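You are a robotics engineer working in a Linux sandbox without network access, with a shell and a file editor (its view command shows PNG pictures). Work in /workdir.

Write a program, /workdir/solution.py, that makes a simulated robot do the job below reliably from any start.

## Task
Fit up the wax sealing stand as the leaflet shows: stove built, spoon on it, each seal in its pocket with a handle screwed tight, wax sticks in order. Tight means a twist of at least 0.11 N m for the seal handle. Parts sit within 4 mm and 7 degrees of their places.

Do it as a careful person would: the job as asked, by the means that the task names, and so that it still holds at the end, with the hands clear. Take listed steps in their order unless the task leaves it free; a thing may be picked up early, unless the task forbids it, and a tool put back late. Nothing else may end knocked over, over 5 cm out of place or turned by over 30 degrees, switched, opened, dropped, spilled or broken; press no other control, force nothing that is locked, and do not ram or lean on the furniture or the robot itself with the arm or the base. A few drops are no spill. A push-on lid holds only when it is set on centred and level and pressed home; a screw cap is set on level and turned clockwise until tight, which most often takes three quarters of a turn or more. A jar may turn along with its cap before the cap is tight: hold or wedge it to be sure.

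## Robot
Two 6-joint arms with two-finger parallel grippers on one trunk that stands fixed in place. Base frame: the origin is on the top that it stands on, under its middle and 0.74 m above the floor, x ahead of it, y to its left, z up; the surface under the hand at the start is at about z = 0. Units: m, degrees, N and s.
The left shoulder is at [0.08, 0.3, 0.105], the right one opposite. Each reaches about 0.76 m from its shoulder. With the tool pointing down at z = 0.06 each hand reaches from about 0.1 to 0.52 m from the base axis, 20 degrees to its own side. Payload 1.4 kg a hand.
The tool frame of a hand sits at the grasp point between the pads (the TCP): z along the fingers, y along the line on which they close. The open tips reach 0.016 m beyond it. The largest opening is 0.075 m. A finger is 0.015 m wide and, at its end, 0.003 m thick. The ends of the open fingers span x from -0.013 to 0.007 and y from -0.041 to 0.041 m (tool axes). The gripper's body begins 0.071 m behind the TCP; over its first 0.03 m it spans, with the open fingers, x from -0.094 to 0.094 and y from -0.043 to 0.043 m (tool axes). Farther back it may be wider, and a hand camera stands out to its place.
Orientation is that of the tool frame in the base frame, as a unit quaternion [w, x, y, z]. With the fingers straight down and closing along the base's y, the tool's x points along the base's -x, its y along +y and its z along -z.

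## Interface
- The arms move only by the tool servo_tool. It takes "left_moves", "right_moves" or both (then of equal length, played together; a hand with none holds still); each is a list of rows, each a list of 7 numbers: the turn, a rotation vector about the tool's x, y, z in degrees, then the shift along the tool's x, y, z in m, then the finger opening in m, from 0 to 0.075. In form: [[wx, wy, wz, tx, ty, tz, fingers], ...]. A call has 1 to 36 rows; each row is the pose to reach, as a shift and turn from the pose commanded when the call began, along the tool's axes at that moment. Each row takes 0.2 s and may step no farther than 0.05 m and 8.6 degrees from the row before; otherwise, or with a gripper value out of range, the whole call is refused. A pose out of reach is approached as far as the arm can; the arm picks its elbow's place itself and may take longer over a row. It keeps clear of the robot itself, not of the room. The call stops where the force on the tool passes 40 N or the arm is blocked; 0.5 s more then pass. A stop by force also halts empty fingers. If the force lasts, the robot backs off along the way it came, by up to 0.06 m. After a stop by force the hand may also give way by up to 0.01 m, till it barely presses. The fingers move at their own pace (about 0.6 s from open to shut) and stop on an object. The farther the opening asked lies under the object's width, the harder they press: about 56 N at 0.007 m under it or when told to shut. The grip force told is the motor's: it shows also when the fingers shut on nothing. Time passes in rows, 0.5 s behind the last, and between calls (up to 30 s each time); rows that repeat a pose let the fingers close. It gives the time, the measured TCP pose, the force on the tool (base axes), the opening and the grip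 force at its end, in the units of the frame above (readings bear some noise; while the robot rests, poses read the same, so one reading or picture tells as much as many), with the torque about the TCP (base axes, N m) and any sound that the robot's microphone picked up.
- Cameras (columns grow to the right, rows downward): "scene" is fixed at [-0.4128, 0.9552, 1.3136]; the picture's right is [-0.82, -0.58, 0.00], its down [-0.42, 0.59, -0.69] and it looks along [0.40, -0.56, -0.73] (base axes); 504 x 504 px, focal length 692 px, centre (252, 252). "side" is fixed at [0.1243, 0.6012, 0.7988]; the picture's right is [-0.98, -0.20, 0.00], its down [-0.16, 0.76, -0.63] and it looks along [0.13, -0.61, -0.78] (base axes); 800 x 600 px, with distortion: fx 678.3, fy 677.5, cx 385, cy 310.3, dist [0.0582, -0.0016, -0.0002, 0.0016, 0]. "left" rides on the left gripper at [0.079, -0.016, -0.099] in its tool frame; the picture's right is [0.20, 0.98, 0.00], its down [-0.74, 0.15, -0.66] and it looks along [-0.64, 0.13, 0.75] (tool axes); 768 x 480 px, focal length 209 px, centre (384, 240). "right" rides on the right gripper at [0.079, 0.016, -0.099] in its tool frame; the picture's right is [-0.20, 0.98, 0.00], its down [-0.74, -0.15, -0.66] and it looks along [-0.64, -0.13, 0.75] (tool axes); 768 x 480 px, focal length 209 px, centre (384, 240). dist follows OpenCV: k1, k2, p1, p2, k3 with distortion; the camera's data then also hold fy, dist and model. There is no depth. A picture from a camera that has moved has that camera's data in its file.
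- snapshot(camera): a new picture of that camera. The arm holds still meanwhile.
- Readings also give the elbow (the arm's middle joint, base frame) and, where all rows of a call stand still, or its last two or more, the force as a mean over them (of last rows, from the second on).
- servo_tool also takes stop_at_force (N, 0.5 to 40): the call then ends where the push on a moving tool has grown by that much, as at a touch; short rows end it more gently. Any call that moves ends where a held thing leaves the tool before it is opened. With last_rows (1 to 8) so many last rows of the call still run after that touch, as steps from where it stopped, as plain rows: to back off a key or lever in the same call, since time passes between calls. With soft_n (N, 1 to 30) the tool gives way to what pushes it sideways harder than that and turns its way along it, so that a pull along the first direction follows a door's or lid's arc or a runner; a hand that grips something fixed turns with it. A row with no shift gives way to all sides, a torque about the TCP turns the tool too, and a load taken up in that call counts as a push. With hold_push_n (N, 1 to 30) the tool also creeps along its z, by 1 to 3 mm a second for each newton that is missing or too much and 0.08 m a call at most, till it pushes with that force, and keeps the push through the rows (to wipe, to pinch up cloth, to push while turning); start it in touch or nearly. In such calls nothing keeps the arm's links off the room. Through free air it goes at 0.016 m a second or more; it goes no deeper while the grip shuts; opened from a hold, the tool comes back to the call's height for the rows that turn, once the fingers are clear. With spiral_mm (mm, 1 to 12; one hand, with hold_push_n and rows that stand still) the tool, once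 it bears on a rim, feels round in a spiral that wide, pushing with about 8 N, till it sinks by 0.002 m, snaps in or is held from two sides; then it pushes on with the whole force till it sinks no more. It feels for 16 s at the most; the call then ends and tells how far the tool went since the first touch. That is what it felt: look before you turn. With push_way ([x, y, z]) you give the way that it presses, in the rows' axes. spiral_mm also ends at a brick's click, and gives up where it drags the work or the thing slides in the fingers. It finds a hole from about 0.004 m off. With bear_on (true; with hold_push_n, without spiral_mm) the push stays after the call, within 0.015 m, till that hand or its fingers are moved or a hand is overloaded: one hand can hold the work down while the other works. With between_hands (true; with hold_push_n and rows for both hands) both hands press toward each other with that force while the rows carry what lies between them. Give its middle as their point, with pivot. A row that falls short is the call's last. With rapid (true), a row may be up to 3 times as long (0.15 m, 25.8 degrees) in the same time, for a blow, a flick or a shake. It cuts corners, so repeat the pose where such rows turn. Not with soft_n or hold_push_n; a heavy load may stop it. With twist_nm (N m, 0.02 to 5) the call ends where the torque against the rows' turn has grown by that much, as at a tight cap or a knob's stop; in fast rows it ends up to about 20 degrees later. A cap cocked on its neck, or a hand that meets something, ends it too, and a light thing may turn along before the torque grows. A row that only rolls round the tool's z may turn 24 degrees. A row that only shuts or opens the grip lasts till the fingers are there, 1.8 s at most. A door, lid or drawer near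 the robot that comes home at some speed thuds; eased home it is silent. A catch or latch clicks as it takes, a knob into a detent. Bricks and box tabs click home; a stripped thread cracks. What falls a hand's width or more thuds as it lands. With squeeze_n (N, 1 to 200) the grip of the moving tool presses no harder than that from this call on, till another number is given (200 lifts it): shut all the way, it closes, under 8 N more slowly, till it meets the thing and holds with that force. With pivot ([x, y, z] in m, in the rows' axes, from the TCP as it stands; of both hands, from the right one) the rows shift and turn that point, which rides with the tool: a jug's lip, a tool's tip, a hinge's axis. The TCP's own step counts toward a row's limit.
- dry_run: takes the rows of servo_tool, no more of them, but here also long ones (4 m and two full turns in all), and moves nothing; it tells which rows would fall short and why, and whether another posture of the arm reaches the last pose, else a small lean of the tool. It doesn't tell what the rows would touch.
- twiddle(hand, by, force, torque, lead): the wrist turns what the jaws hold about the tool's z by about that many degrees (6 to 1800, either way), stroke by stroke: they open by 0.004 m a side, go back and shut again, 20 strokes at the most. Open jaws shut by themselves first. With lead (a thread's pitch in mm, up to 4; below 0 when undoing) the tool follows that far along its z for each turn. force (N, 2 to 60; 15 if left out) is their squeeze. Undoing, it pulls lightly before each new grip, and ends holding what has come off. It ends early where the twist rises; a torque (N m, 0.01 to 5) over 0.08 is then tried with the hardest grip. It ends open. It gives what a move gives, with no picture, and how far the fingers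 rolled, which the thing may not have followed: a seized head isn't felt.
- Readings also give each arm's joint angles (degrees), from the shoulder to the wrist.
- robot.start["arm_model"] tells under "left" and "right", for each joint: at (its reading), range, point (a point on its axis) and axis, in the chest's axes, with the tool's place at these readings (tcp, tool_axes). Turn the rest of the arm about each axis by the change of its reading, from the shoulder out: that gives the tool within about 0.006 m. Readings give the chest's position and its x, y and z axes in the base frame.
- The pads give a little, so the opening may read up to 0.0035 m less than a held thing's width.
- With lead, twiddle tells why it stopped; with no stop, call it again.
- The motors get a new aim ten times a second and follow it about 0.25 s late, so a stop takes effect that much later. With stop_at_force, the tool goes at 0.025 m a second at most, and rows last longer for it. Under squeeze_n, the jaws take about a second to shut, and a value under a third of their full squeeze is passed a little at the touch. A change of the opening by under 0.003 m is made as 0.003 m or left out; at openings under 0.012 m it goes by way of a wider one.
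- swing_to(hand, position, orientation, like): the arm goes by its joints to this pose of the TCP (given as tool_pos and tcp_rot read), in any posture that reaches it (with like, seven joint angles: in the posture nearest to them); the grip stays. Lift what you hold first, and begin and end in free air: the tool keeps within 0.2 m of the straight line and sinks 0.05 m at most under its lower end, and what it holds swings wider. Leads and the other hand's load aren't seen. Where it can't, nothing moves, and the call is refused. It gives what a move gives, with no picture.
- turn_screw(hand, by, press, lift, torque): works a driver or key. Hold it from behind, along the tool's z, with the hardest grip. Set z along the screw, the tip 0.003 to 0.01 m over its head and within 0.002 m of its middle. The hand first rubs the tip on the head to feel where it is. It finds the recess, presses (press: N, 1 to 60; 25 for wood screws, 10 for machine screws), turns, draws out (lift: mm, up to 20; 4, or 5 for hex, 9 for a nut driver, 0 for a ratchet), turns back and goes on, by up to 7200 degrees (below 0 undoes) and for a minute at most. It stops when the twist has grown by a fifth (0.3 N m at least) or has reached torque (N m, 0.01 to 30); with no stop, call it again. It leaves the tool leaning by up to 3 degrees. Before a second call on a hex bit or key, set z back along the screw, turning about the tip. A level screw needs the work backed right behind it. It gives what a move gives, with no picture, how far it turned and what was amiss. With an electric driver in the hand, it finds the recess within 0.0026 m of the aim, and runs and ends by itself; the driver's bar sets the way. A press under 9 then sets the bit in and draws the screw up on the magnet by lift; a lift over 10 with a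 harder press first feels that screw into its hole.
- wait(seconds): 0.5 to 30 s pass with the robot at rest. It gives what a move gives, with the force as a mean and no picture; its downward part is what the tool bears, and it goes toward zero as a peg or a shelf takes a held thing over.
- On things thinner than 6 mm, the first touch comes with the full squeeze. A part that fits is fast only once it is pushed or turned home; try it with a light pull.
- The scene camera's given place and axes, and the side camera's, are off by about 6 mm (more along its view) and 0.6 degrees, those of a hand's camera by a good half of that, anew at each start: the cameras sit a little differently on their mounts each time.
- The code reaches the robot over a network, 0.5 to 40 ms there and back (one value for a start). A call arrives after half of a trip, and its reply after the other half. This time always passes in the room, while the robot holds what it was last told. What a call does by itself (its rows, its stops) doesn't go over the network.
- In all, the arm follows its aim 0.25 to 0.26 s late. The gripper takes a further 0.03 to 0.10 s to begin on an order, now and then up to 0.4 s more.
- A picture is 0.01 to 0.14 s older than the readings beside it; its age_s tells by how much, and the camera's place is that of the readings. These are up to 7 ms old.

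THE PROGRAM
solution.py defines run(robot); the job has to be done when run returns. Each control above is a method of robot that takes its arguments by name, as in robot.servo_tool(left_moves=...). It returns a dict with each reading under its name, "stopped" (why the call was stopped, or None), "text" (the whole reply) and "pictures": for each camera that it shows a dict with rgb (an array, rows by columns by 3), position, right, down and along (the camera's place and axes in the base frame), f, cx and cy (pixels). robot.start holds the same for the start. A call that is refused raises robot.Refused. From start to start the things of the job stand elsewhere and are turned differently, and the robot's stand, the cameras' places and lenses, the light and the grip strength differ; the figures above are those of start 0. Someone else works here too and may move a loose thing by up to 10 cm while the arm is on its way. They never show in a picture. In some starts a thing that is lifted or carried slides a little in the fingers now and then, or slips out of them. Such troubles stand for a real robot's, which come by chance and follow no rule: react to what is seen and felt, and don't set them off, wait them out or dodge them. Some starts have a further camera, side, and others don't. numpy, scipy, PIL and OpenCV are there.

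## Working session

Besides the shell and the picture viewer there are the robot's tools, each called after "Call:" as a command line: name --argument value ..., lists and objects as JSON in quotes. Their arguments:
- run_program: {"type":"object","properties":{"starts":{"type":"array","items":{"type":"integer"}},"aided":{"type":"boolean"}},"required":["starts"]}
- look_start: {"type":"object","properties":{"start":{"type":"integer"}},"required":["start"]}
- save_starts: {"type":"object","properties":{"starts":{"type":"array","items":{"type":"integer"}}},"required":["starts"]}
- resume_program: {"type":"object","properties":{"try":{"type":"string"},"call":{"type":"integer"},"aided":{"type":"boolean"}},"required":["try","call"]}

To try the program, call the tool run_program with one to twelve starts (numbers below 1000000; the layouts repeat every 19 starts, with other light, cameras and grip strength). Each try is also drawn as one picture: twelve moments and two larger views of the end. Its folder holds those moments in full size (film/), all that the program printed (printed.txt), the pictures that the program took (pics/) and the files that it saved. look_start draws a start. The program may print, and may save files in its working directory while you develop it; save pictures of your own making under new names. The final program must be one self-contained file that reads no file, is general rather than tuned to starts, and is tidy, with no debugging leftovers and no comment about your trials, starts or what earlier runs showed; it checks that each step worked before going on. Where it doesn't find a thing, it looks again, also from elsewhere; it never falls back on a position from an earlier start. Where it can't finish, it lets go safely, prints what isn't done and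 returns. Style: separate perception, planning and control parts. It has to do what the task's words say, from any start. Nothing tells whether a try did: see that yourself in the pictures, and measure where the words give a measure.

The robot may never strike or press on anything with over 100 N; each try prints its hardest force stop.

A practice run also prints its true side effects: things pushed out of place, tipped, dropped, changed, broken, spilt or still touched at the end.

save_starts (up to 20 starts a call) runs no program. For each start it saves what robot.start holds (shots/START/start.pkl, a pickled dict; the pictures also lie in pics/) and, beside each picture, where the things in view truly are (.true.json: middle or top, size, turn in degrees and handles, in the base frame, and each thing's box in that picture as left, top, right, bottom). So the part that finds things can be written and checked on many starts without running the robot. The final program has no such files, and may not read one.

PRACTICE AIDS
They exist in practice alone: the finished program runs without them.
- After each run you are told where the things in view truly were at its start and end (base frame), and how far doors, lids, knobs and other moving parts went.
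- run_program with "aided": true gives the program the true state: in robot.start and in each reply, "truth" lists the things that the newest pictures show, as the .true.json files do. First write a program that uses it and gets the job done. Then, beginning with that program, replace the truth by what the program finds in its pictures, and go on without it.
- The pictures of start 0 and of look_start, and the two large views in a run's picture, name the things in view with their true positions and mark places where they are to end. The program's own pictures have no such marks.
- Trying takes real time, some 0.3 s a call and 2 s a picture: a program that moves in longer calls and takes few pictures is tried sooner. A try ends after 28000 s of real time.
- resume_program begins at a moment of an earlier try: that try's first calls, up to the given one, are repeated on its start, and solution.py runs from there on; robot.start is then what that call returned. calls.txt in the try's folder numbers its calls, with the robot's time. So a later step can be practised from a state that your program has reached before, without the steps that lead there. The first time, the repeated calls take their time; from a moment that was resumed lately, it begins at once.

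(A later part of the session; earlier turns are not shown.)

```bash
cd /workdir && cat src/70_skills.py src/80_job.py
```

```text
def ramp(*stages):
    """A stroke through stages, each a tool pose, a force, and the number of rows that lead to it."""
    stroke = [stages[0][:2]]
    for (start, before, _), (end, after, rows) in zip(stages, stages[1:]):
        stroke += [(nudged(start, gap(end, start) * share), before + (after - before) * share)
                   for share in np.arange(1, rows + 1) / rows]
    return stroke


class Worker:
    """The two arms, the first at work and the second parked, and what they can do with a part."""

    PUSH = 2.0  # N: enough to feel a part into its seat, too little to shove the stand
    EMPTY = 0.003  # the opening under which the fingers hold nothing
    TWIST = 0.17  # N m over the free twist: a handle is tight, with a margin for the reading
    SCREW_SQUEEZE = 25  # N: the pads slip before a thread is overloaded
    MOST_PICTURES = 32  # in one survey
    # How far from its last place a part is sought, how far beyond the board, and from what distance.
    SEARCHES = (0.13, 0.05, 0.28), (0.24, 0.09, 0.24), (np.inf, 0.05, 0.31), (np.inf, 0.13, 0.23)

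    def __init__(self, robot, scene):
        self.scene = scene
        self.arms = [Arm(robot, side, scene) for side in ('right', 'left')]
        self.expect_parked()

    # ---- getting about

    def expect_parked(self):
        for arm, other in self.arms, self.arms[::-1]:
            arm.kinematics.other = other.kinematics.capsules(other.kinematics.parked)

    def park(self, arm):
        if np.abs(arm.kinematics.parked - arm.joints).max() > rad(5):
            arm.follow(plan_route(arm, arm.kinematics.parked, arm.fingers, Relief(self.scene.bodies())))

    def use(self, arm):
        if arm is not self.arms[0]:
            self.park(self.arms[0])
            self.arms.reverse()

    def withdraw(self):
        self.park(self.arms[0])

    def get_bearings(self):
        """Have each arm find the stand and calibrate itself on it; returns the pictures taken."""
        pictures = []
        for arm in self.arms:
            arm.follow(joint_steps(arm.joints, arm.kinematics.rest - rad([0, 16, -6, 0, 0, 0])))
        for arm in self.arms[::-1]:
            side = np.sign(arm.kinematics.base[1])

            def move(x, y, z, roll, pitch):
                yaw = heading(np.array([x, side * y]) - arm.calibration.state[:2]) + side * rad(roll)
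                arm.follow(joint_steps(arm.joints, arm.path_of(tool_pose((x, side * y, z), yaw, rad(pitch)))))

            for view in (-0.06, 0.13, 0.17, 10, 10), (-0.09, 0.05, 0.18, 20, 15), (-0.08, 0.2, 0.18, -20, 15):
                move(*view)
                if arm.find_stand():
                    break
            else:
                raise Trouble('the stand is not in sight')
            for view in (-0.05, 0.05, 0.15, 40, 25), (-0.11, 0.08, 0.15, -20, 10), (-0.04, 0.11, 0.15, 10, 25):
                move(*view)
                pictures.append(arm.look())
            self.scene.robot = frame(np.r_[arm.calibration.state[:2] - arm.kinematics.base, 0])
            if arm is not self.arms[0]:
                self.park(arm)
        return pictures

    # ---- looking around

    def survey(self, points, distance, times, pictures=(), least=1):
        """Add to pictures till each point is seen so many times, from different sides and within a distance."""
        lookouts = Lookouts(self.arms, points, distance, Relief(self.scene.bodies()))
        pictures = [picture for picture in pictures if picture.located]
        for picture in pictures:
            lookouts.note(picture)
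        for _ in range(self.MOST_PICTURES - len(pictures)):
            arm, tool = lookouts.next(self.arms[0], times, least)
            if arm is None:
                break
            try:
                self.use(arm)
                arm.fingers = FULL_OPENING
                arm.travel(tool)
            except Refusal:
                continue
            if arm.look().located:
                pictures.append(arm.picture)
                lookouts.note(arm.picture)
        log(' survey', len(points), distance, len(pictures), (lookouts.counts < times).sum())
        return pictures

    def review(self, parts):
        """Look afresh at some parts, and at where the lost ones were; returns the pictures."""
        known = [part for part in parts if part.pose is not None and not self.scene.covered(part)]
        points = [carry(self.scene.pose(part), part.kind.middle) for part in known]
        points += [carry(part.last, part.kind.middle) for part in self.scene.parts if part.last is not None]
        pictures = self.survey(np.array(points), 0.24, 2) if points else []
        for part in known if pictures else ():
            self.scene.track(part, pictures)
        return pictures

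    def seek(self, parts, pictures=()):
        """Look for those of some parts that are lost: near where they were, then everywhere."""
        for radius, margin, distance in self.SEARCHES:
            lost, points = [part for part in parts if part.pose is None], self.scene.ground(margin)
            lasts = np.reshape([part.last[:2, 3] for part in lost if part.last is not None], (-1, 1, 2))
            apart = np.linalg.norm(points[:, :2] - lasts, axis=2).min(0, initial=np.inf)
            if lost and (apart <= radius).any():
                pictures = self.survey(points[apart <= radius], distance, 1, pictures, 2)
                if pictures:
                    Finder(self.scene, pictures).find(lost)
                log(' seek', radius, [(p.kind.name, p.pose is not None and (carry(p.pose, p.kind.middle) * 1e3).round(), p.pose is not None and true_at(p, self.scene)) for p in lost])
                pictures = ()
        for part in parts:
            part.last = None

    # ---- taking, holding and letting go

    def pick(self, part, plan):
        arm, pictures, planned = plan.arm, [], part.pose
        self.use(arm)
        arm.fingers = min(plan.width + 2 * plan.room, FULL_OPENING)
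        arm.travel(backed(part.pose @ plan.grasp, HOVER))
        for height in (HOVER, 0.012, 0, 0, 0):
            if pictures:
                arm.line(backed(part.pose @ plan.grasp, height))
            pictures.append(arm.look())
            part.pose = planned
            self.scene.track(part, pictures)
            if part.pose is None:
                raise Trouble(f'the {part.kind.name} is not where it was')
            miss = gap(arm.tool, backed(part.pose @ plan.grasp, height))
            log('  pick', height, fmt(miss), pictures[-1].counts)
            if height == 0 and np.linalg.norm(miss[:3]) < 0.0016:
                break
        if np.linalg.norm(miss[:3]) > 0.006:
            raise Trouble(f'the hand does not get to the {part.kind.name}')
        arm.grip(0, part.kind.squeeze)
        # The pads centre the part between them and square it up.
        pose = inv(arm.tool) @ part.pose
        gripped = pose @ plan.grasp
        pose = shifted(turned(pose, turn_between(gripped[:3, 1], Y), gripped[:3, 3]), -gripped[1, 3] * Y)
        arm.load, part.pose = Load(part, pose, pose, arm.opening), None
        log('  gripped', arm.opening, plan.width)
        if not -0.0045 < arm.opening - plan.width < 0.002:
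            self.let_go(arm)
            raise Trouble(f'the {part.kind.name} is not gripped as planned')
        arm.line(backed(arm.tool, 0.008), backed(arm.tool, HOVER), step=0.008)
        self.regard(arm, arm.look())

    def fit_load(self, arm, views, tries):
        """Fit the held part to pictures, given with their cameras' poses in the tool."""
        screens = [(shape, inv(arm.tool) @ pose) for shape, pose in self.scene.screens(arm.held)]
        return fit_in_hand(arm.load.part.kind, arm.load.known, views, screens, tries)

    def regard(self, arm, picture, tries=20):
        """See by the hand's own camera whether the held part has slid."""
        load = arm.load
        if arm.opening < self.EMPTY:
            raise Trouble(f'the {load.part.kind.name} has slipped out')
        kept, best = self.fit_load(arm, [(picture, picture.mount)], tries)
        fit = best if best.support > kept.support + 0.06 else kept
        slide = np.linalg.norm(carry(fit.pose - load.known, load.part.kind.shape.corners), axis=1).max()
        load.doubtful |= slide > 0.002 or (tries > 0 and fit.support < 0.3) or abs(arm.opening - load.opening) > 0.0015
        log('   in hand', fmt(gap(fit.pose, load.known)), fit.count, '%.2f %.2f' % (kept.support, best.support), '%.1f' % (slide * 1e3), arm.opening, 'DOUBT' * int(load.doubtful), true_held(arm, kept.pose))
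        load.pose, load.opening = kept.pose, arm.opening

    def witness(self, arm):
        """Have the other arm look at the held part from the side: the hand's own camera cannot tell how far it slid."""
        other, load, views = self.arms[1], arm.load, [(arm.picture, arm.picture.mount)]
        other.kinematics.other, other.fingers = arm.kinematics.capsules(arm.joints), FULL_OPENING
        load.part.pose = arm.held
        for tool in plan_side_views(other, arm, Relief(self.scene.bodies()))[:20:4]:
            try:
                other.travel(tool)
            except Refusal:
                continue
            picture = other.look()
            camera = inv(arm.tool) @ picture.pose
            hulls = [on_finger(hull, np.sign(camera[1, 3]), arm.opening) for hull in FINGER_HULLS] + [BODY_HULL]
            picture.leave_out(carry(arm.tool, hull) for hull in hulls)
            if picture.located:
                views.append((picture, camera))
                break
        self.park(other)
        self.expect_parked()
        load.part.pose = None
        kept, best = self.fit_load(arm, views, 60)
        fit = best if best.support > kept.support + 0.1 / len(views) ** 2 else kept
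        log('   WITNESS', len(views), (views[-1][1][:3, 3] * 1e3).round(), fmt(gap(fit.pose, load.known)), fit.count, '%.2f %.2f' % (kept.support, best.support), true_held(arm, fit.pose))
        load.pose, load.known, load.doubtful = fit.pose, fit.pose, False
        if fit.support < 0.25:
            raise Trouble(f'it is not clear how the {load.part.kind.name} sits in the hand')

    def let_go(self, arm):
        """Open the fingers and back off; the part counts as lost. Returns pictures of where it was let go."""
        self.scene.lose(arm.load.part, arm.held)
        arm.load = None
        arm.grip(max(arm.opening, 0.008) + 0.002 + 2 * FINGER_ROOM)
        beside = arm.look()
        self.back_off(arm)
        return [beside, arm.look()]

    @staticmethod
    def back_off(arm):
        for height in (HOVER, 0.02, 0.01):
            try:
                return arm.line(backed(arm.tool, height), step=0.008)
            except Refusal:
                continue

    def set_down(self, arm, target):
        """Put the held part on the board at a pose."""
        arm.travel(backed(target @ inv(arm.load.pose), 0.015))
        self.regard(arm, arm.look())
        tool = target @ inv(arm.load.pose)
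        stroke = ramp((arm.tool, 0 * Z, 0), (shifted(tool, 0.003 * Z), 0 * Z, 3), (tool, -Z, 3), (tool, 0 * Z, 1))
        arm.press(stroke, 0 * Z)
        part = arm.load.part
        self.let_go(arm)
        self.seek([part], self.review([]))

    def free_hands(self):
        """Get the working hand clear and empty, and the other arm parked."""
        arm = self.arms[0]
        self.park(self.arms[1])
        self.expect_parked()
        if arm.load:
            arm.load.part.pose = None
            arm.grip(0, arm.load.part.kind.squeeze)
            if arm.opening < self.EMPTY:
                self.scene.lose(arm.load.part, self.scene.dropped(arm.load.part.kind, arm.held))
                arm.load = None
        if not arm.load and arm.fingers == 0:
            arm.grip(arm.opening + 2 * FINGER_ROOM)
        if arm.tool[2, 3] < 0.14:
            self.back_off(arm)
        if arm.load:
            self.set_down(arm, plan_aside(arm, Relief(self.scene.bodies())))

    def recover(self, place):
        """After trouble at a place: free the hands, see what has become of the parts around, and seek the lost ones."""
        self.scene.landmarks.doubt_stand(0.002)
        for arm in self.arms:
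            arm.calibration.doubt_base(0.001)
        self.free_hands()
        pictures = self.review([part for part in self.scene.parts if part.pose is not None
                                and np.linalg.norm(self.scene.pose(part)[:2, 3] - place[:2]) < 0.12])
        self.seek([part for part in self.scene.parts if part.last is not None], pictures)

    # ---- fitting

    def insert(self, arm, seat, turn):
        """Feel the held part into its seat: leaning, so that its low edge dips in, sliding it home, then upright.
        Returns whether it went all the way down."""
        def tool(ahead, height, lean):
            return feeling_pose(self.scene.stand @ seat.pose @ turn, seat, lead, ahead, height, lean) @ inv(load.pose)

        def depth():
            return gap(tool(0, 0, 0), arm.tool)[2]

        load, back, push = arm.load, -0.002 * bool(seat.tilt), -self.PUSH * Z
        clear = 0.003 + np.abs(np.sin(seat.tilt)) * np.abs(load.part.kind.shape.solids[0].rings[0]).max()
        for attempt in range(5):
            leads = plan_lead(arm, seat, self.scene.stand @ seat.pose @ turn, Relief(self.scene.bodies()))
            lead = leads[attempt % len(leads)]
            (arm.line if attempt else arm.travel)(tool(back, clear + 0.008 + 0.006 * load.doubtful, 1))
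            self.regard(arm, arm.look())
            if load.doubtful or FORCE_WITNESS:
                self.witness(arm)
            miss = arm.settle(lambda: tool(back, clear, 1), 0.0016 if seat.tilt else 0.001)
            self.regard(arm, arm.picture, 0)
            log('  hover', deg(heading(lead)).round(), fmt(gap(arm.tool, tool(back, clear, 1))), arm.picture.counts, self.scene.landmarks.stand * 1e3)
            load.doubtful |= miss > 0.004
            if load.doubtful:
                continue
            slide, foot = self.PUSH * lead * bool(seat.tilt), load.pose[:3, 3]
            stages = [(arm.tool, 0 * Z, 0), (tool(back, 0, 1), 0 * Z, 2), (tool(back, 0, 1), push, 2)]
            if seat.tilt:
                stages += [(tool(0.0005, -0.001, 1), push + slide, 6), (tool(0.0005, -0.003, 0), push + slide / 3, 6)]
            arm.press(ramp(*stages, (tool(0, -min(seat.depth, 0.006), 0), push, 3)), foot)
            self.scene.landmarks.doubt_stand(0.001)
            self.regard(arm, arm.look(), 0)
            log('  felt', fmt(gap(arm.tool, tool(0, 0, 0))), arm.force, self.scene.landmarks.stand * 1e3)
            if depth() > 0.0025:
                for harder in (1, 2.5):
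                    rows = 2 + int((seat.depth - depth()) / 0.004)
                    arm.press(ramp((arm.tool, push, 0), (tool(0, -seat.depth, 0), harder * push, max(rows, 2))), foot)
                    self.regard(arm, arm.look(), 0)
                    log('  down', fmt(gap(arm.tool, tool(0, 0, 0))), arm.force, self.scene.landmarks.stand * 1e3)
                    if depth() > seat.depth - 0.0025:
                        break
                arm.press(ramp((arm.tool, push, 0), (arm.tool, 0 * Z, 2)), foot)
                return depth() > seat.depth - 0.0035 and not load.doubtful
            arm.press(ramp((arm.tool, push, 0), (arm.tool, 0 * Z, 1), (shifted(arm.tool, 0.008 * Z), 0 * Z, 3)), foot)
            load.doubtful = True
        raise Trouble(f'the {load.part.kind.name} does not go in')

    def place(self, arm, seat, turn):
        """Leave the held part in a seat, and see that it sits there."""
        part = arm.load.part
        home, pictures = self.insert(arm, seat, turn), self.let_go(arm)
        if home:
            part.pose, part.last = self.scene.stand @ seat.pose @ turn, None
            self.scene.accept(part, seat)
            self.scene.track(part, pictures)
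        if not part.seat:
            self.seek([part], self.review([]))
            if not self.scene.accept(part, seat):
                raise Trouble(f'the {part.kind.name} does not sit in its place')
        log('  seated', home, true_at(part, self.scene))

    def tighten(self, handle):
        """Screw a handle down stroke by stroke till one meets the twist; squeeze harder if the pads slip early."""
        arm, arc = plan_strokes(self.arms, self.scene.pose(handle), Relief(self.scene.bodies([handle])))
        if arm is None:
            raise Impasse('no arm can turn the handle')
        self.use(arm)
        opening = arm.fingers = 0.026 + 2 * STROKE_ROOM
        arm.travel(backed(self.scene.pose(handle) @ arc[0], 0.02))
        arm.look()
        log('  strokes', arm.side, len(arc), deg(arm.path_of(self.scene.pose(handle) @ arc[[0, -1]])).round().tolist())
        arm.settle(lambda: self.scene.pose(handle) @ arc[0], 0.0025)
        bulb, bottom = carry(inv(arc[0]), 0.055 * Z), handle.seat.pose[2, 3] - handle.seat.thread
        share, turned_by, twist, firm, free = (len(arc) - 1) / STROKE_STEPS, 0, 0, 0, []
        while turned_by < 6 and firm < 6 and twist < self.TWIST:
            if turned_by:
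                arm.follow(arm.path_of(self.scene.pose(handle) @ arc[-2::-1]))
                arm.look()
            miss = gap(arm.tool, self.scene.pose(handle) @ arc[0])  # DEV
            arm.grip(0, self.SCREW_SQUEEZE * 1.2 ** max(firm - 1, 0))
            if not 0.021 < arm.opening < 0.028:
                raise Trouble('the handle is not gripped as planned')
            arm.press([(tool, -self.PUSH * Z) for tool in self.scene.pose(handle) @ arc], bulb)
            twist = arm.moment[2] - np.median(free or 0)
            firm = firm + 1 if twist > self.TWIST / 2 else 0
            free += [arm.moment[2]] * (not firm)
            log('   stroke', '%.2f' % turned_by, fmt(miss), arm.opening, '%.2f' % twist, self.scene.landmarks.stand * 1e3, true_at(handle, self.scene))
            arm.grip(opening)
            self.scene.landmarks.doubt_stand(0.0003)
            turned_by, handle.pose[2, 3] = turned_by + share, max(bottom, handle.pose[2, 3] - share * THREAD_PITCH)
        beside = arm.look()
        self.back_off(arm)
        self.scene.track(handle, [beside, arm.look()])
        handle.tight = twist >= self.TWIST and handle.seat is not None and handle.pose[2, 3] < bottom + 0.0025
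        if not handle.tight:
            raise Trouble('the handle does not screw down tight')


# ================================================================================================= the job's steps

class Job:
    MOST_FAILURES, MOST_TROUBLES = 8, 30  # at one seat in a round, and in all

    def __init__(self, robot):
        self.scene = Scene()
        self.worker = Worker(robot, self.scene)
        self.upset = None  # where trouble came up that is not yet cleared
        self.failures, self.troubles = Counter(), 0

    def is_done(self, seat):
        part = self.scene.occupant(seat)
        return part is not None and (part.tight or not seat.thread)

    def next_seat(self):
        return next((seat for seat in SEATS if not self.is_done(seat) and self.failures[seat] < self.MOST_FAILURES
                     and all(map(self.scene.occupant, seat.covers))), None)

    def take_stock(self):
        pictures = self.worker.survey(self.scene.ground(0.05), 0.31, 1, self.worker.get_bearings(), 3)
        self.scene.place_leaflet(pictures)
        Finder(self.scene, pictures).find(self.scene.parts)
        log('stock', [(p.kind.name, p.pose is not None and (carry(p.pose, p.kind.middle) * 1e3).round(), p.pose is not None and true_at(p, self.scene)) for p in self.scene.parts])
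        self.worker.seek(self.scene.parts)
        self.scene.unseen = []

    def at_hand(self, kind):
        """The loose parts of a kind; they are sought if none is known."""
        parts = [part for part in self.scene.parts if part.kind is kind and not part.seat]
        if all(part.pose is None for part in parts):
            self.worker.seek(parts)
        if all(part.pose is None for part in parts):
            raise Impasse(f'no {kind.name} is to be found')
        return [part for part in parts if part.pose is not None]

    def plan(self, seat):
        """The part that goes to a seat most easily, and the plan for it. One is staged first if that is far easier."""
        def cheapest(planner):
            plans = {part: planner(self.worker.arms, kind, part.pose, targets, reliefs[part]) for part in reliefs}
            options = [(plan.cost, part, plan) for part, plan in plans.items() if plan]
            return min(options, key=itemgetter(0), default=(np.inf, None, None))

        kind = seat.kind
        for stagings in range(3):
            targets = self.scene.stand @ seat.pose @ kind.symmetry
            reliefs = {part: Relief(self.scene.bodies([part])) for part in self.at_hand(kind)}
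            direct = cheapest(plan_move)
            cost, part, plan = cheapest(plan_staging) if direct[0] > 6 and stagings < 2 else direct
            if cost + 2 >= direct[0]:
                break
            log(' staging', part.kind.name, plan.arm.side, plan.target[:3, 3] * 1e3, cost, direct[0])
            self.worker.pick(part, plan)
            self.worker.set_down(plan.arm, plan.target)
        if direct[2] is None:
            self.worker.review(reliefs)
            raise Impasse(f'there is no way to take the {kind.name} to its place')
        return direct[1:]

    def fill(self, seat):
        """Bring a loose part to a seat, and screw it down if the seat has a thread."""
        if not self.scene.occupant(seat) and not any(self.scene.accept(part, seat) for part in self.at_hand(seat.kind)):
            part, plan = self.plan(seat)
            log(part.kind.name, plan.arm.side, '%.2f' % plan.cost, deg(plan.arm.path_of(np.array([part.pose, plan.target]) @ plan.grasp)).round().tolist(), 't', now(self))
            turn = inv(self.scene.stand @ seat.pose) @ plan.target
            self.worker.pick(part, plan)
            self.worker.place(plan.arm, seat, turn)
        if not self.is_done(seat):
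            self.worker.tighten(self.scene.occupant(seat))

    def attempt(self, action, *arguments):
        """Try an action, after clearing up any earlier trouble; returns the trouble that it ran into, if any."""
        try:
            if self.upset is not None:
                self.worker.recover(self.upset)
                self.upset = None
            action(*arguments)
        except Trouble as trouble:
            print(f'Trouble: {trouble}.')
            log('TROUBLE', trouble, 't', now(self), where())
            dev_cap(self)
            self.troubles += 1
            arm = self.worker.arms[0]
            arm.kinematics.shun(arm.joints, 0.6)
            self.upset = arm.tool[:3, 3] if self.upset is None else self.upset
            return trouble

    def build(self):
        """Fill the seats; then inspect the stand, and do again what is amiss."""
        for _ in range(3):
            while self.troubles < self.MOST_TROUBLES and (seat := self.next_seat()):
                if trouble := self.attempt(self.fill, seat):
                    self.failures[seat] += 3 if isinstance(trouble, Impasse) else 1
            log('inspect', now(self))
            self.failures.clear()
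            if not self.attempt(self.worker.review, self.scene.parts) and not self.next_seat():
                break

    def do(self):
        try:
            self.take_stock()
        except Trouble as trouble:
            print(f'Trouble: {trouble}.')
        else:
            self.build()
        for _ in range(3):
            if not self.attempt(self.worker.withdraw):
                break
        undone = [seat.kind.name for seat in SEATS if not self.is_done(seat)]
        print(f'Not done: {", ".join(undone)}.' if undone else 'The stand is fitted up.')
        log('END', undone, now(self))


def run(robot):
    Job(robot).do()
```

```bash
cd /workdir && cat tmp/rp_hand.py && cat tmp/release.py && cat build.sh && cat tmp/dev_solution.py && cat dev.py && ls runs | tail -20
```

```text
"""replay a run through the old code and dump the arguments of each locate"""
import sys,pickle,os,glob,cv2,numpy as np
sys.path.insert(0,'/workdir/tmp/old')
n=sys.argv[1];d='/workdir/runs/'+n
L=pickle.load(open(d+'/log.pkl','rb'))
files=[f for f in sorted(glob.glob(d+'/pics/*.png'),key=lambda f:int(f.split('/')[-1].split('_')[0])) if '/000_' not in f]
F=dict(zip([i for i,l in enumerate(L) if l[0]=='snapshot'],files))
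class R:
    start=L[0][2];i=0
    class Refused(Exception):pass
    def __getattr__(s,name):
        def f(**k):
            R.i+=1
            if R.i>=min(len(L),int(sys.argv[2])): raise SystemExit('end of log')
            if L[R.i][0]!=name: raise SystemExit('deviates at %d'%R.i)
            r=dict(L[R.i][2])
            if name=='snapshot': r['pictures']={k['camera']:dict(r['pictures'][k['camera']],rgb=cv2.imread(F[R.i])[...,::-1].copy())}
            return r
        return f
os.makedirs('/workdir/tmp/rp/'+n,exist_ok=True);os.chdir('/workdir/tmp/rp/'+n);open('my.txt','w').close()
import sol,main

src=open('/workdir/src/30_fit.py').read();ns=dict(vars(main));exec(src[src.index('SLIDES'):],ns)
_f=main.Worker.fit_load
def fit_load(s,arm,views,tries):
    a,b=_f(s,arm,views,tries);k=arm.load.part.kind
    if k.rack and tries:
        screens = [(shape, main.inv(arm.tool) @ pose) for shape, pose in s.scene.screens(arm.held)]
        _,c=ns['fit_in_hand'](k,arm.load.known,views,screens,tries)
        ax=lambda f:(f.pose-a.pose)[:3,3]@a.pose[:3,2]*1e3
        print(n,R.i,k.name,len(views),'kept %.2f old %.2f (%.1f) new %.2f (%.1f)'%(a.support,b.support,ax(b),c.support,ax(c)),main.HELD(arm,a.pose),main.HELD(arm,c.pose),'<<<'*int(c.support>a.support+(.06 if len(views)==1 else .025))+'(old)'*int(b.support>a.support+(.06 if len(views)==1 else .025)),flush=True)
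    return a,b
main.Worker.fit_load=fit_load
sol.run(R())
import ast,glob,re
src=''.join(open(f).read() for f in sorted(glob.glob('/workdir/src/[0-9]*.py')) if '01_dev' not in f)
def is_dev(n): return isinstance(n,ast.Expr) and isinstance(n.value,ast.Call) and getattr(n.value.func,'id','') in('log','dev_cap')
drop=set()
for n in ast.walk(ast.parse(src)):
    if is_dev(n): drop|=set(range(n.lineno,n.end_lineno+1))
lines=[l for i,l in enumerate(src.split('\n'),1) if i not in drop and not l.endswith('# DEV')]
s='\n'.join(lines)
for a,b in [(' or FORCE_WITNESS','')]:
    assert a in s,a;s=s.replace(a,b)
s=s.rstrip('\n')+'\n'
ast.parse(s);open('/workdir/final.py','w').write(s)
L=s.split('\n');print(len(L),'lines;',{w:sum(len(l)>w for l in L) for w in (100,110,120,130,140)})
#!/bin/sh
cd /workdir; cat src/[0-9]*.py > main.py
import sys,os; sys.path.insert(0,'/workdir')
from xp import *
@wrapped
def run(robot):
    Job(robot).do()
import pickle, time, copy
class Logged:
    """logs every call; pictures are left out (they are in pics/)"""
    def __init__(s,robot): s._r=robot; s.log=[('start',{},robot.start)]; s.start=robot.start; s.Refused=robot.Refused
    def __getattr__(s,n):
        f=getattr(s._r,n)
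        def g(**k):
            r=f(**k); q=dict(r); q['wall']=time.time()
            if 'pictures' in q: q['pictures']={c:{a:b for a,b in p.items() if a!='rgb'} for c,p in r['pictures'].items()}
            s.log.append((n,k,q)); return r
        return g
    def save(s): pickle.dump(s.log,open('log.pkl','wb'))
021_start26
021_start32
021_start34
021_start88
022_start32
022_start35
022_start36
022_start38
022_start39
022_start41
022_start43
022_start46
023_start1011
023_start1012
023_start1013
023_start1014
023_start38
023_start39
023_start40
023_start43
```

```bash
cd /workdir && cat src/60_arm.py src/35_scene.py src/37_find.py
```

```text
# ========================================================================================================= control

@dataclass
class Load:
    part: Part
    pose: np.ndarray   # in the tool, by the last picture
    known: np.ndarray  # the same, as gripped or as last seen from the side
    opening: float
    doubtful: bool = False  # it may have slid


def between(start, end, step, turn):
    """Poses on the straight way from start to end, the end included."""
    change = gap(end, start)
    count = int(max(np.linalg.norm(change[:3]) / step, np.linalg.norm(change[3:]) / turn)) + 1
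    return [nudged(start, change * k / count) for k in range(1, count + 1)]


class Arm:
    """One arm: it moves the tool to true poses in the cell, and calibrates itself with each picture."""

    # The joints are springs toward their aims, with a friction that grows with their load.
    STIFFNESS, FRICTION, LOAD_FRICTION = np.array([80, 80, 80, 10, 10, 10]), [0.35, 0.27, 0.33, 0.05, 0.08, 0.07], 0.165
    DAMPING = np.array([0, 0, 0, 0.8, 0.8, 0.8])  # in rows: how much longer the wrist takes to follow
    LONGEST_ROW, WIDEST_ROW, MOST_ROWS, CALMING_ROWS = 0.043, rad(7.5), 36, 3

    def __init__(self, robot, side, scene):
        self.robot, self.side, self.scene = robot, side, scene
        start = robot.start
        self.kinematics = Kinematics(start['arm_model'][side], start['chest position'])
        self.calibration = Calibration(self.kinematics, STAND_AHEAD)
        self.joints, self.slack = self.kinematics.rest, np.zeros(6)
        self.read(start)
        self.aim, self.bias, self.fingers = self.joints, np.zeros(6), FULL_OPENING
        axes = np.transpose([start['pictures'][side][key] for key in ('right', 'down', 'along')])
        self.mount = frame([0.0789, 0.016 if side == 'right' else -0.016, -0.0991],
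                           rot(rotvec(self.kinematics.tool[:3, :3].T @ axes)))
        self.picture, self.blank, self.load = None, None, None

    # ---- readings

    def read(self, reply):
        turn = Rotation.from_quat(np.roll(reply[self.side + '_tcp_rot'], -1)).as_matrix()
        joints = self.kinematics.inverse(frame(reply[self.side + '_tool_pos'], turn))[0]
        self.calibration.travel(joints - self.joints)
        self.joints = joints
        self.opening, self.moment = reply[self.side + '_opening'], reply[self.side + '_moment']
        self.force = np.array(reply[self.side + '_force'])  # DEV

    @property
    def tool(self):
        return self.calibration.predict(self.joints, self.slack)

    @property
    def held(self):
        """The pose of the part in the hand."""
        return self.tool @ self.load.pose

    # ---- pictures

    def snap(self):
        return Picture(self.robot.snapshot(camera=self.side)['pictures'][self.side], self.mount, self.opening)

    def look(self, picture=None):
        """Take a picture, find where it was taken from, and learn from that."""
        picture = picture or self.snap()
        guess, slopes, covariance = self.calibration.expect(self.joints, self.slack, self.mount)
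        bodies = self.scene.loose() + ([(self.load.part.kind.shape, self.held)] if self.load else [])
        found = self.scene.landmarks.locate(picture, guess, covariance, bodies)
        if found:
            self.calibration.learn(slopes, covariance, *found)
        picture.located, picture.pose = bool(found), nudged(guess, found[0]) if found else guess
        self.picture = picture
        return picture

    def find_stand(self):
        """Tie the arm to the cell by a first picture of the stand."""
        picture = self.blank = self.snap()
        self.mount = picture.mount = fit_mount([picture], self.mount)
        guess, slopes, covariance = self.calibration.expect(self.joints, self.slack, self.mount)
        information = np.diag(np.r_[[0.005] * 3, rad([1.2] * 3)] ** -2)
        rough = gap(Landmarks.search(picture, guess, np.sqrt(np.diag(covariance))), guess)
        step = np.linalg.solve(np.linalg.inv(covariance) + information, information @ rough)
        self.calibration.learn(slopes, covariance, step, information)
        if not self.look(picture).located:
            self.calibration = Calibration(self.kinematics, STAND_AHEAD)
        return picture.located

    # ---- motion

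    def lag(self, joints, torques=0):
        """How far a moving joint trails its aim."""
        return (self.FRICTION + self.LOAD_FRICTION * np.abs(self.kinematics.loads(joints) - torques)) / self.STIFFNESS

    def path_of(self, tools):
        path = self.calibration.joints_for(tools)[0]
        if self.kinematics.room(path).min() < 0:
            raise Refusal('a pose is out of reach')
        return path

    def aims_for(self, start, path, torques):
        """Aims that lead the joints along a path and exert torques, in spite of friction, play and damping."""
        aims, at = [], start
        path, torques = (np.concatenate([values, [values[-1]] * self.CALMING_ROWS]) for values in (path, torques))
        speeds = np.gradient(np.vstack([start, path]), axis=0)[1:]
        for joints, speed, torque in zip(path, speeds, torques):
            moving = np.abs(joints - at) > rad(0.08)
            self.slack, at = np.where(moving, np.sign(joints - at), self.slack), np.where(moving, joints, at)
            lead = (self.lag(joints, torque) + self.calibration.PLAY) * self.slack + self.DAMPING * speed
            aims.append(at + lead + torque / self.STIFFNESS + self.bias)
        return aims

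    def send(self, aims, **options):
        """Play joint aims as rows; returns the reply of the last call."""
        poses, steps = [self.kinematics.forward(self.aim)[0]], [self.aim]
        for aim in aims:
            count = len(between(poses[-1], self.kinematics.forward(aim)[0], self.LONGEST_ROW, self.WIDEST_ROW))
            for step in np.linspace(steps[-1], aim, count + 1)[1:]:
                steps.append(step)
                poses.append(self.kinematics.forward(step)[0])
        for first in range(0, len(poses) - 1, self.MOST_ROWS):
            rows = inv(poses[first]) @ np.array(poses[first + 1:first + 1 + self.MOST_ROWS])
            rows = np.c_[deg(rotvec(rows[:, :3, :3])), rows[:, :3, 3], np.full(len(rows), self.fingers)]
            moves, postures = {self.side + '_moves': rows.tolist()}, np.array(steps[first + 1:first + 1 + len(rows)])
            try:
                self.rehearse(moves, postures)
                reply = self.robot.servo_tool(**moves, **options)
            except self.robot.Refused as refusal:
                raise Refusal(str(refusal)) from refusal
            self.read(reply)
            self.aim = postures[-1]
            if reply['stopped'] or 'out of reach' in reply['text']:
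                self.aim = self.joints + self.bias + (0 if reply['stopped'] else self.lag(self.joints) * self.slack)
                log('  STOP', reply['stopped'], self.opening, self.force)
                raise Trouble(reply['stopped'] or 'the arm fell short of a pose')
        return reply

    def rehearse(self, moves, postures):
        """Ask the robot beforehand about rows that come near its body or a joint's end."""
        if self.kinematics.elbow_room(postures).min() < 0.04 or self.kinematics.room(postures).min() < rad(2):
            short = re.search(r'fall short: row (\d+)', self.robot.dry_run(**moves)['text'])
            if short:
                self.kinematics.shun(postures[int(short[1]) - 1], 5)
                log('  refused', deg(self.kinematics.shunned[-1]), self.kinematics.elbow_room(self.kinematics.shunned[-1]))
                raise Refusal('the robot would be in its own way')

    def follow(self, path):
        """Move through free air along joint vectors, easing into the last."""
        start = self.joints - self.calibration.PLAY * self.slack
        before = path[-2] if len(path) > 1 else start
        path = np.vstack([path[:-1], before + np.outer([0.7, 1.0], path[-1] - before)])
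        reply = self.send(self.aims_for(start, path, 0 * path))
        surplus = self.aim - self.joints - self.lag(self.joints) * self.slack - self.bias
        self.bias = self.bias + np.where(np.abs(self.joints - start) > rad(0.4), 0.6, 0.3) * surplus.clip(-0.02, 0.02)
        return reply

    def line(self, *poses, step=0.02, turn=rad(5)):
        """Move the tool in straight lines through poses."""
        way = [self.tool]
        for pose in poses:
            way += between(way[-1], pose, step, turn)
        return self.follow(self.path_of(np.array(way[1:])))

    def travel(self, tool):
        """Move to a tool pose over whatever stands in the way."""
        return self.follow(plan_route(self, self.path_of(tool), self.fingers, Relief(self.scene.bodies())))

    def settle(self, goal, tolerance):
        """Bring the tool to the pose that goal() gives, by eye; returns how far it is off."""
        for _ in range(3):
            self.line(goal())
            self.look()
            miss = np.linalg.norm(gap(self.tool, goal())[:3])
            if miss < tolerance:
                break
        return miss

    def press(self, stroke, point):
        """Move in touch. The stroke lists tool poses, each with the force to exert at a point of the tool."""
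        poses, forces = (np.array(column) for column in zip(*stroke))
        path = self.path_of(poses)
        tools, points, axes = self.kinematics.forward(path)
        torques = np.sum(np.cross(axes, carry(tools, point) - points) * forces, -1).T
        return self.send(self.aims_for(path[0], path[1:], torques[1:]))

    def grip(self, opening, squeeze=200):
        self.fingers = float(np.clip(opening, 0, FULL_OPENING))
        return self.send([self.aim], squeeze_n=squeeze)


class Scene:
    """Where everything is believed to be."""

    def __init__(self):
        self.landmarks = Landmarks()
        self.leaflet = leaflet_shape(LEAFLET_WIDTH + 2 * LEAFLET_PLAY), np.eye(4)
        self.robot = frame(np.r_[-STAND_AHEAD, 0])
        self.unseen = [(UNSEEN_SHAPE, np.eye(4))]
        # Parts that are sought together are found in this order, the plainest first.
        kinds = *STICKS.values(), *[LEG] * 3, *[HANDLE] * 3, SPOON, PLATE, *SEALS.values(), TEA_LIGHT
        self.parts = [Part(kind) for kind in kinds]

    @property
    def stand(self):
        return level_frame(*self.landmarks.stand)

    def pose(self, part):
        return self.stand @ part.pose if part.seat else part.pose

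    def lose(self, part, last):
        part.pose, part.seat, part.last, part.tight = None, None, last, False

    def occupant(self, seat):
        return next((part for part in self.parts if part.seat is seat), None)

    def covered(self, part):
        return any(other.seat and part.seat in other.seat.covers for other in self.parts)

    def accept(self, part, seat):
        """Count a loose part as seated if it is where a seat would have it."""
        exact = None if part.pose is None else seat.snapped(inv(self.stand) @ part.pose)
        if exact is not None:
            part.pose, part.doubt, part.seat = exact, seat.doubt, seat
        return exact is not None

    def loose(self, without=()):
        """The shapes and poses of the parts that lie or sit somewhere."""
        return [(part.kind.shape, self.pose(part)) for part in self.parts
                if part.pose is not None and part not in without]

    def bodies(self, without=()):
        """Everything to keep clear of, with the lost parts where they were last."""
        lost = [(part.kind.shape, part.last) for part in self.parts if part.last is not None]
        return [(BOARD_SHAPE, np.eye(4)), (STAND_SHAPE, self.stand), (ROBOT_SHAPE, self.robot),
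                (SURROUNDS_SHAPE, np.eye(4)), self.leaflet] + self.unseen + lost + self.loose(without)

    def ground(self, margin):
        """Points just over the open ground, up to a margin around the board."""
        xs, ys = (np.arange(low - margin, high + margin + 1e-3, 0.04) for low, high in zip(BOARD[2], BOARD[0]))
        points = at_height(np.array(list(itertools.product(xs, ys))), 0)
        points[:, 2] = np.maximum(self.floor(points), BOARD_TOP) + 0.005
        covered = (points[:, 0] > LEAFLET_FOOT[0] - 0.02) & (np.abs(points[:, 1]) < LEAFLET_WIDTH / 2)
        return points[~covered & (ROBOT_SHAPE.distance(carry(inv(self.robot), points)) > 0.01)]

    def floor(self, points):
        """The height of the table, the board or the stand under points."""
        on_board = ((points[..., :2] < BOARD[0]) & (points[..., :2] > BOARD[2])).all(-1)
        on_stand = (np.abs(carry(inv(self.stand), points)[..., :2]) < STAND[0]).all(-1)
        return np.where(on_stand, STAND_TOP, BOARD_TOP * on_board)

    def dropped(self, kind, poses):
        """Poses raised or lowered till the part touches the floor."""
        corners = carry(poses, kind.shape.corners[::1 + len(kind.shape.corners) // 60])
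        return shifted(poses, (self.floor(corners) - corners[..., 2]).max(-1)[..., None] * Z)

    def screens(self, pose, without=()):
        """What may hide something at a pose from the camera."""
        near = [body for body in self.loose(without) if np.linalg.norm(body[1][:3, 3] - pose[:3, 3]) < 0.13]
        return [(FITTINGS_SHAPE, np.eye(4)), (STAND_SHAPE, self.stand)] + near

    def examine(self, kind, pose, covariance, pictures, without=()):
        """Fit a part that is supposed to be at a pose."""
        views = [(picture, picture.pose) for picture in pictures]
        return fit_shape(kind.shape, pose, covariance, views, self.screens(pose, without))

    def track(self, part, pictures):
        """Refine a part's pose by pictures; it is lost if they belie it, or if it has left its seat."""
        kind, pose, seat = part.kind, self.pose(part), part.seat
        fit = self.examine(kind, pose, part.doubt, sharpest(pictures, kind, pose), [part])
        log('    track', kind.name, fmt(gap(kind.aligned(fit.pose, pose), pose)), fit.count, '%.2f' % fit.support)
        if fit.count >= 20:
            part.pose, part.seat = kind.aligned(fit.pose, pose), None
            if fit.support < (seat.borne_out if seat else BORNE_OUT) or seat and not self.accept(part, seat):
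                self.lose(part, pose)

    def place_leaflet(self, pictures):
        """Find how far the leaflet stands to the side, by the dark drawing near its foot."""
        shifts = np.arange(-LEAFLET_PLAY, LEAFLET_PLAY, 0.002)
        ys = shifts[:, None, None] + LEAFLET_DRAWING[:, None] + np.outer([1, -1], [-0.006, 0.006])
        rows = LEAFLET_FOOT + np.outer(np.linspace(0.12, 0.24, 6), LEAFLET_TOP - LEAFLET_FOOT)
        points = (rows + np.multiply.outer(ys, Y)[..., None, :]).reshape(-1, 3)
        total, count = np.zeros((2, len(shifts), 2))
        for picture in pictures:
            pixels = picture.project(points)
            shown = picture.within(picture.free, pixels) & ~STAND_SHAPE.crosses(points, picture.pose[:3, 3])
            column, row = np.clip(pixels.round(), 0, picture.size - 1).astype(int).T
            values = np.where(shown, picture.brightness[row, column], np.nan).reshape(*ys.shape, -1)
            steps = values[:, :, 0] - values[:, :, 1]
            total, count = total + np.nansum(steps, -1), count + np.isfinite(steps).sum(-1)
        contrast = (total / (count + 3)).min(1)
        log('leaflet', shifts[contrast.argmax()], contrast.max(), np.median(contrast))
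        if contrast.max() > 0.4:
            self.leaflet = leaflet_shape(LEAFLET_WIDTH + 0.015), frame(shifts[contrast.argmax()] * Y)


class Finder:
    """Finds parts in located pictures: their colours suggest poses, and their edges settle them."""

    # A point that is seen against a backdrop of some tint lies before it only above this height.
    TOPS = np.array([{'walnut': STAND_TOP, 'beech': RACK_TOP, 'hidden': np.inf}.get(name, -np.inf) for name in TINT])

    LIKENESS = np.array([[1 if a == b else 0.4 if {a, b} in AKIN else -0.3 for a in TINT] for b in TINT])

    def __init__(self, scene, pictures):
        self.scene, self.pictures, self.draws = scene, pictures, np.random.default_rng(len(pictures))
        self.grounds = [self.empty_ground(picture) for picture in pictures]
        self.claim(scene.loose())

    def empty_ground(self, picture):
        """The tint that each pixel would have with no parts about."""
        ground = np.full(picture.hand.shape, TINT['white'], np.uint8)
        ground[picture.patch(at_height(BOARD, BOARD_TOP))] = TINT['board']
        ground[picture.patch(at_height(BOARD_LABEL, BOARD_TOP))] = TINT['white']
        ground[picture.silhouette([(FITTINGS_SHAPE, np.eye(4))]) > 0] = TINT['beech']
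        ground[picture.silhouette([(STAND_SHAPE, self.scene.stand)]) > 0] = TINT['walnut']
        hidden = cv2.morphologyEx(ground, cv2.MORPH_GRADIENT, np.ones((3, 3))) | 1 - picture.free
        hidden |= picture.silhouette([(ROBOT_SHAPE, self.scene.robot), self.scene.leaflet])
        hidden[[0, -1]], hidden[:, [0, -1]] = 1, 1
        near = picture.patch(at_height(ring(0.3) + picture.pose[:2, 3], 0)) & picture.patch(at_height(TABLE, 0))
        ground[(hidden > 0) | ~near] = TINT['hidden']
        return ground

    def claim(self, bodies):
        for picture, ground in zip(self.pictures, self.grounds):
            ground[cv2.dilate(picture.silhouette(bodies), np.ones((3, 3))) > 0] = TINT['hidden']

    def votes(self, kind, poses):
        """For each pose and spot, the sum of the pictures' votes for it, and the number of pictures that see it."""
        points, tints = carry(poses, kind.spots[:, :3]), kind.spots[:, 3].astype(int)
        total, count = np.zeros((2, *points.shape[:2]))
        for picture, ground in zip(self.pictures, self.grounds):
            near = np.linalg.norm(poses[:, :2, 3] - picture.pose[:2, 3], axis=1) < 0.33
            pixels = np.clip(picture.project(points[near]).round(), 0, picture.size - 1).astype(int)
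            seen, rim, behind = (image[pixels[..., 1], pixels[..., 0]] for image in (*picture.tints, ground))
            shown = points[near, :, 2] > self.TOPS[behind]
            votes = np.where(seen == behind, -1.0 * (seen != tints), self.LIKENESS[seen, tints])
            total[near] += shown * np.where(tints == TINT['rim'], 2.0 * rim - 1, votes)
            count[near] += shown
        return total, count

    def colour(self, kind, poses):
        """How well the colours bear out poses, from -1 to 1."""
        total, count = self.votes(kind, poses)
        return (total / (count + 0.6)).sum(1) / np.maximum((count > 0).sum(1), 0.7 * len(kind.spots))

    def suggest(self, kind, rest):
        """Poses at rest that put one of the kind's spots on a pixel of its tint."""
        poses = [np.zeros((0, 4, 4))]
        for (picture, ground), tint in itertools.product(zip(self.pictures, self.grounds), np.unique(kind.spots[:, 3])):
            marked = (picture.tints[0] == tint) & (ground != tint) & (ground != TINT['hidden'])
            _, patches, sizes, _ = cv2.connectedComponentsWithStats(marked.astype(np.uint8))
            pixels = np.argwhere(patches)
            if len(pixels):
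                chances = 1 / (sizes[patches[patches > 0], cv2.CC_STAT_AREA] + 400)
                count = min(len(pixels), 8000 // len(self.pictures))
                pixels = self.draws.choice(pixels, count, p=chances / chances.sum())
                yaws, tilts = self.draws.uniform(0, 2 * np.pi, count), self.draws.normal(size=(count, 3)) ** 3
                drawn = frame(rotation=rot(tilts.clip(-4, 4) * rad([6, 6, 0])) @ spin(Z, yaws)) @ rest
                spot = carry(drawn, self.draws.choice(kind.spots[kind.spots[:, 3] == tint, None, :3], count))[:, 0]
                level = np.where(ground[tuple(pixels.T)] == TINT['walnut'], STAND_TOP, BOARD_TOP)
                place = picture.on_level(pixels[:, ::-1], (level + spot[:, 2])[:, None])
                poses.append(self.scene.dropped(kind, shifted(drawn, place - spot)))
        return np.concatenate(poses)

    def polish(self, kind, poses):
        """Shake poses, keeping for each what the colours like best."""
        for size in (1, 0.7, 0.35) if len(poses) else ():
            steps = size * self.draws.normal(size=(60, len(poses), 6)) * np.r_[0.004, 0.004, 0, rad([9, 9, 12])]
            steps[0], steps[:30, :, 3:5] = 0, 0
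            middles = carry(poses, kind.middle)
            tries = frame(middles + steps[..., :3], rot(steps[..., 3:])) @ frame(-middles) @ poses
            tries = self.scene.dropped(kind, tries.reshape(-1, 4, 4))
            scores = (self.colour(kind, tries) - 0.15 * kind.lean(tries)).reshape(steps.shape[:2])
            poses = tries.reshape(-1, len(poses), 4, 4)[scores.argmax(0), np.arange(len(poses))]
        return poses

    def best(self, kind, poses, count, least):
        """The poses that the colours like best, no two of them alike."""
        scores, chosen = self.colour(kind, poses), []
        middles = carry(poses, kind.middle)
        while len(chosen) < count and scores.max(initial=-1) > least:
            chosen.append(scores.argmax())
            scores[np.linalg.norm(middles - middles[chosen[-1]], axis=1) < 0.012] = -1
        return poses[chosen]

    def levelled(self, kind, pose):
        """The rest on level ground that is nearest to a pose."""
        up = pose[:3, :3] @ kind.nearest_up(pose)
        return self.scene.dropped(kind, turned(pose, turn_between(up, Z), carry(pose, kind.middle)))

    def shaken(self, kind, pose):
        turn = pose[:3, :3] @ (self.draws.normal(size=3) * np.minimum(0.006 / kind.reach, rad(20)))
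        return shifted(turned(pose, turn, carry(pose, kind.middle)), self.draws.normal(size=3) * [0.002, 0.002, 0.001])

    def fit_loose(self, kind, pose):
        """Settle a rough pose by the edges: at rest on level ground, unless it fits clearly better tilted or aloft."""
        def fit_resting(guess):
            guess = self.levelled(kind, guess)
            return self.scene.examine(kind, guess, kind.doubt(guess, [0.003, 0.003, 0.0004], [0.5, 0.5, 6]), pictures)

        def fit_free(guess):
            return self.scene.examine(kind, guess, kind.doubt(guess, [0.003, 0.003, 0.002], [8] * 3), pictures)

        pictures, support = sharpest(self.pictures, kind, pose), attrgetter('support')
        level = fit_resting(pose)
        if 0.2 < level.support < 0.6:  # a block looks much the same from each side
            bulk = carry(level.pose, kind.spots[:, :3].mean(0))
            guesses = [turned(level.pose, turn * Z, bulk) for turn in rad([90, 180, 270])]
            level = max(level, *map(fit_resting, guesses), key=support)
        for k in range(10):
            if 0.04 * (k - 2) < level.support < 0.72 - 0.015 * k:
                level = max(level, fit_resting(self.shaken(kind, (pose, level.pose)[k % 2])), key=support)
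        best = max(level, fit_free(pose), key=support)
        for k in range(36):
            if min(0.025 * (k - 4), 0.36) < best.support < 0.7 - 0.004 * k:
                start = (pose, best.pose, level.pose, best.pose)[k % 4]
                best = max(best, fit_free(self.shaken(kind, start)), key=support)
        level = max(level, fit_resting(best.pose), key=support)
        aloft = abs(self.scene.dropped(kind, best.pose)[2, 3] - best.pose[2, 3]) > 0.002
        return best if best.support > level.support + 0.06 + 0.06 * aloft else level

    def fit_seated(self, seat):
        """Fit a part in a seat, unless it fits clearly better stuck above it or askew."""
        kind, pose = seat.kind, self.scene.stand @ seat.pose
        pictures = sharpest(self.pictures, kind, pose)
        fits = [self.scene.examine(kind, shifted(pose, -drop * Z), seat.doubt, pictures) for drop in {0, seat.thread}]
        fits = [(0, fit) for fit in fits if fit.support > seat.borne_out]
        for rise in np.arange(0.004, seat.depth + 0.003, 0.003):
            stuck = shifted(pose, rise * Z)
            fits.append((0.05, self.scene.examine(kind, stuck, seat.doubt, pictures)))
            fits += [(0.1, self.scene.examine(kind, guess, kind.doubt(guess, [0.002] * 3, [6] * 3), pictures))
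                     for guess in (self.shaken(kind, stuck) for _ in range(4))]
        return max(fits, key=lambda option: option[1].support - option[0])[1]

    def fits(self, kind):
        """Fits of a kind of part: in a seat or the rack, where one was last seen, then at rest anywhere."""
        lasts = [part.last for part in self.scene.parts if part.kind is kind and part.last is not None]
        for seat in SEATS:
            apart = [np.linalg.norm((last - self.scene.stand @ seat.pose)[:2, 3]) for last in lasts]
            if seat.kind is kind and not self.scene.occupant(seat) and min(apart, default=1) < 0.04:
                yield self.fit_seated(seat)
        stored = self.best(kind, kind.stores, 3, 0)
        for pose in stored:
            covariance = doubt([0.0004] * 3, [2, 2, 2], lever=0.008 * Z)
            yield self.scene.examine(kind, pose, covariance, sharpest(self.pictures, kind, pose))
        known = self.best(kind, np.reshape([*stored, *lasts], (-1, 4, 4)), 3, 0)
        yield from (self.fit_loose(kind, pose) for pose in [*known, *self.polish(kind, known)])
        for rest in kind.rests:
            poses = self.suggest(kind, rest)
            for count in (40, 10):
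                poses = self.polish(kind, self.best(kind, poses, count, -0.3))
            yield from (self.fit_loose(kind, pose) for pose in self.best(kind, poses, 4, 0.15))

    def is_usual(self, kind, pose):
        """Whether a part sits in a seat, stands in its rack, or rests in its usual way."""
        homes = [self.scene.stand @ seat.pose for seat in SEATS if seat.kind is kind] + list(kind.stores)
        return (any(kind.near(pose, home, 0.005, 5) for home in homes)
                or not kind.rack and kind.lean(pose) < rad(3) and abs((pose - kind.rests[0])[2, 2]) < 0.3)

    def likeliest(self, kind):
        """How sure the surest sighting of a part of a kind is (0 if there is none), and its fit."""
        best = (0, None)
        for fit in self.fits(kind):
            colour, usual = self.colour(kind, fit.pose[None])[0], self.is_usual(kind, fit.pose)
            seated = any(seat.snapped(inv(self.scene.stand) @ fit.pose) is not None
                         for seat in SEATS if seat.kind is kind)
            colour += 0.4 * (seated and fit.support > 0.55)  # little of it shows against the parts beneath
            log('     ', kind.name, (carry(fit.pose, kind.middle) * 1e3).round(), fit.pose[2, :3], fit.count, '%.2f %.2f' % (fit.support, colour), usual)
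            if fit.support > BORNE_OUT + 0.02 and colour > 0.25:
                best = max(best, (fit.support * np.sqrt(colour) - 0.06 * (not usual), fit), key=itemgetter(0))
            if best[0] > (0.38 if kind.rack else 0.5):
                break
        return best

    def find(self, parts):
        """Give poses to those of some lost parts that the pictures show. Parts that look alike vie for a sighting."""
        for _, group in itertools.groupby(parts, lambda part: part.kind.name.split()[-1]):
            group, sightings = list(group), {}
            while group:
                sightings = {kind: sightings.get(kind) or self.likeliest(kind)
                             for kind in dict.fromkeys(part.kind for part in group)}
                kind, (sure, fit) = max(sightings.items(), key=lambda item: item[1][0])
                if sure <= 0:
                    break
                part = next(part for part in group if part.kind is kind)
                lying = frame(rotation=spin(Z, heading(fit.pose[:3, 2]))) @ LYING
                part.pose, part.last = kind.aligned(fit.pose, lying), None
                part.doubt = fit.covariance + kind.doubt(fit.pose, [0.0004, 0.0004, 0.0002], [0.2, 0.2, 1])
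                group.remove(part)
                self.claim([(kind.shape, fit.pose)])
                sightings = {kind: (sure, other) for kind, (sure, other) in sightings.items()
                             if sure <= 0 or np.linalg.norm((other.pose - fit.pose)[:3, 3]) > 0.03}
```

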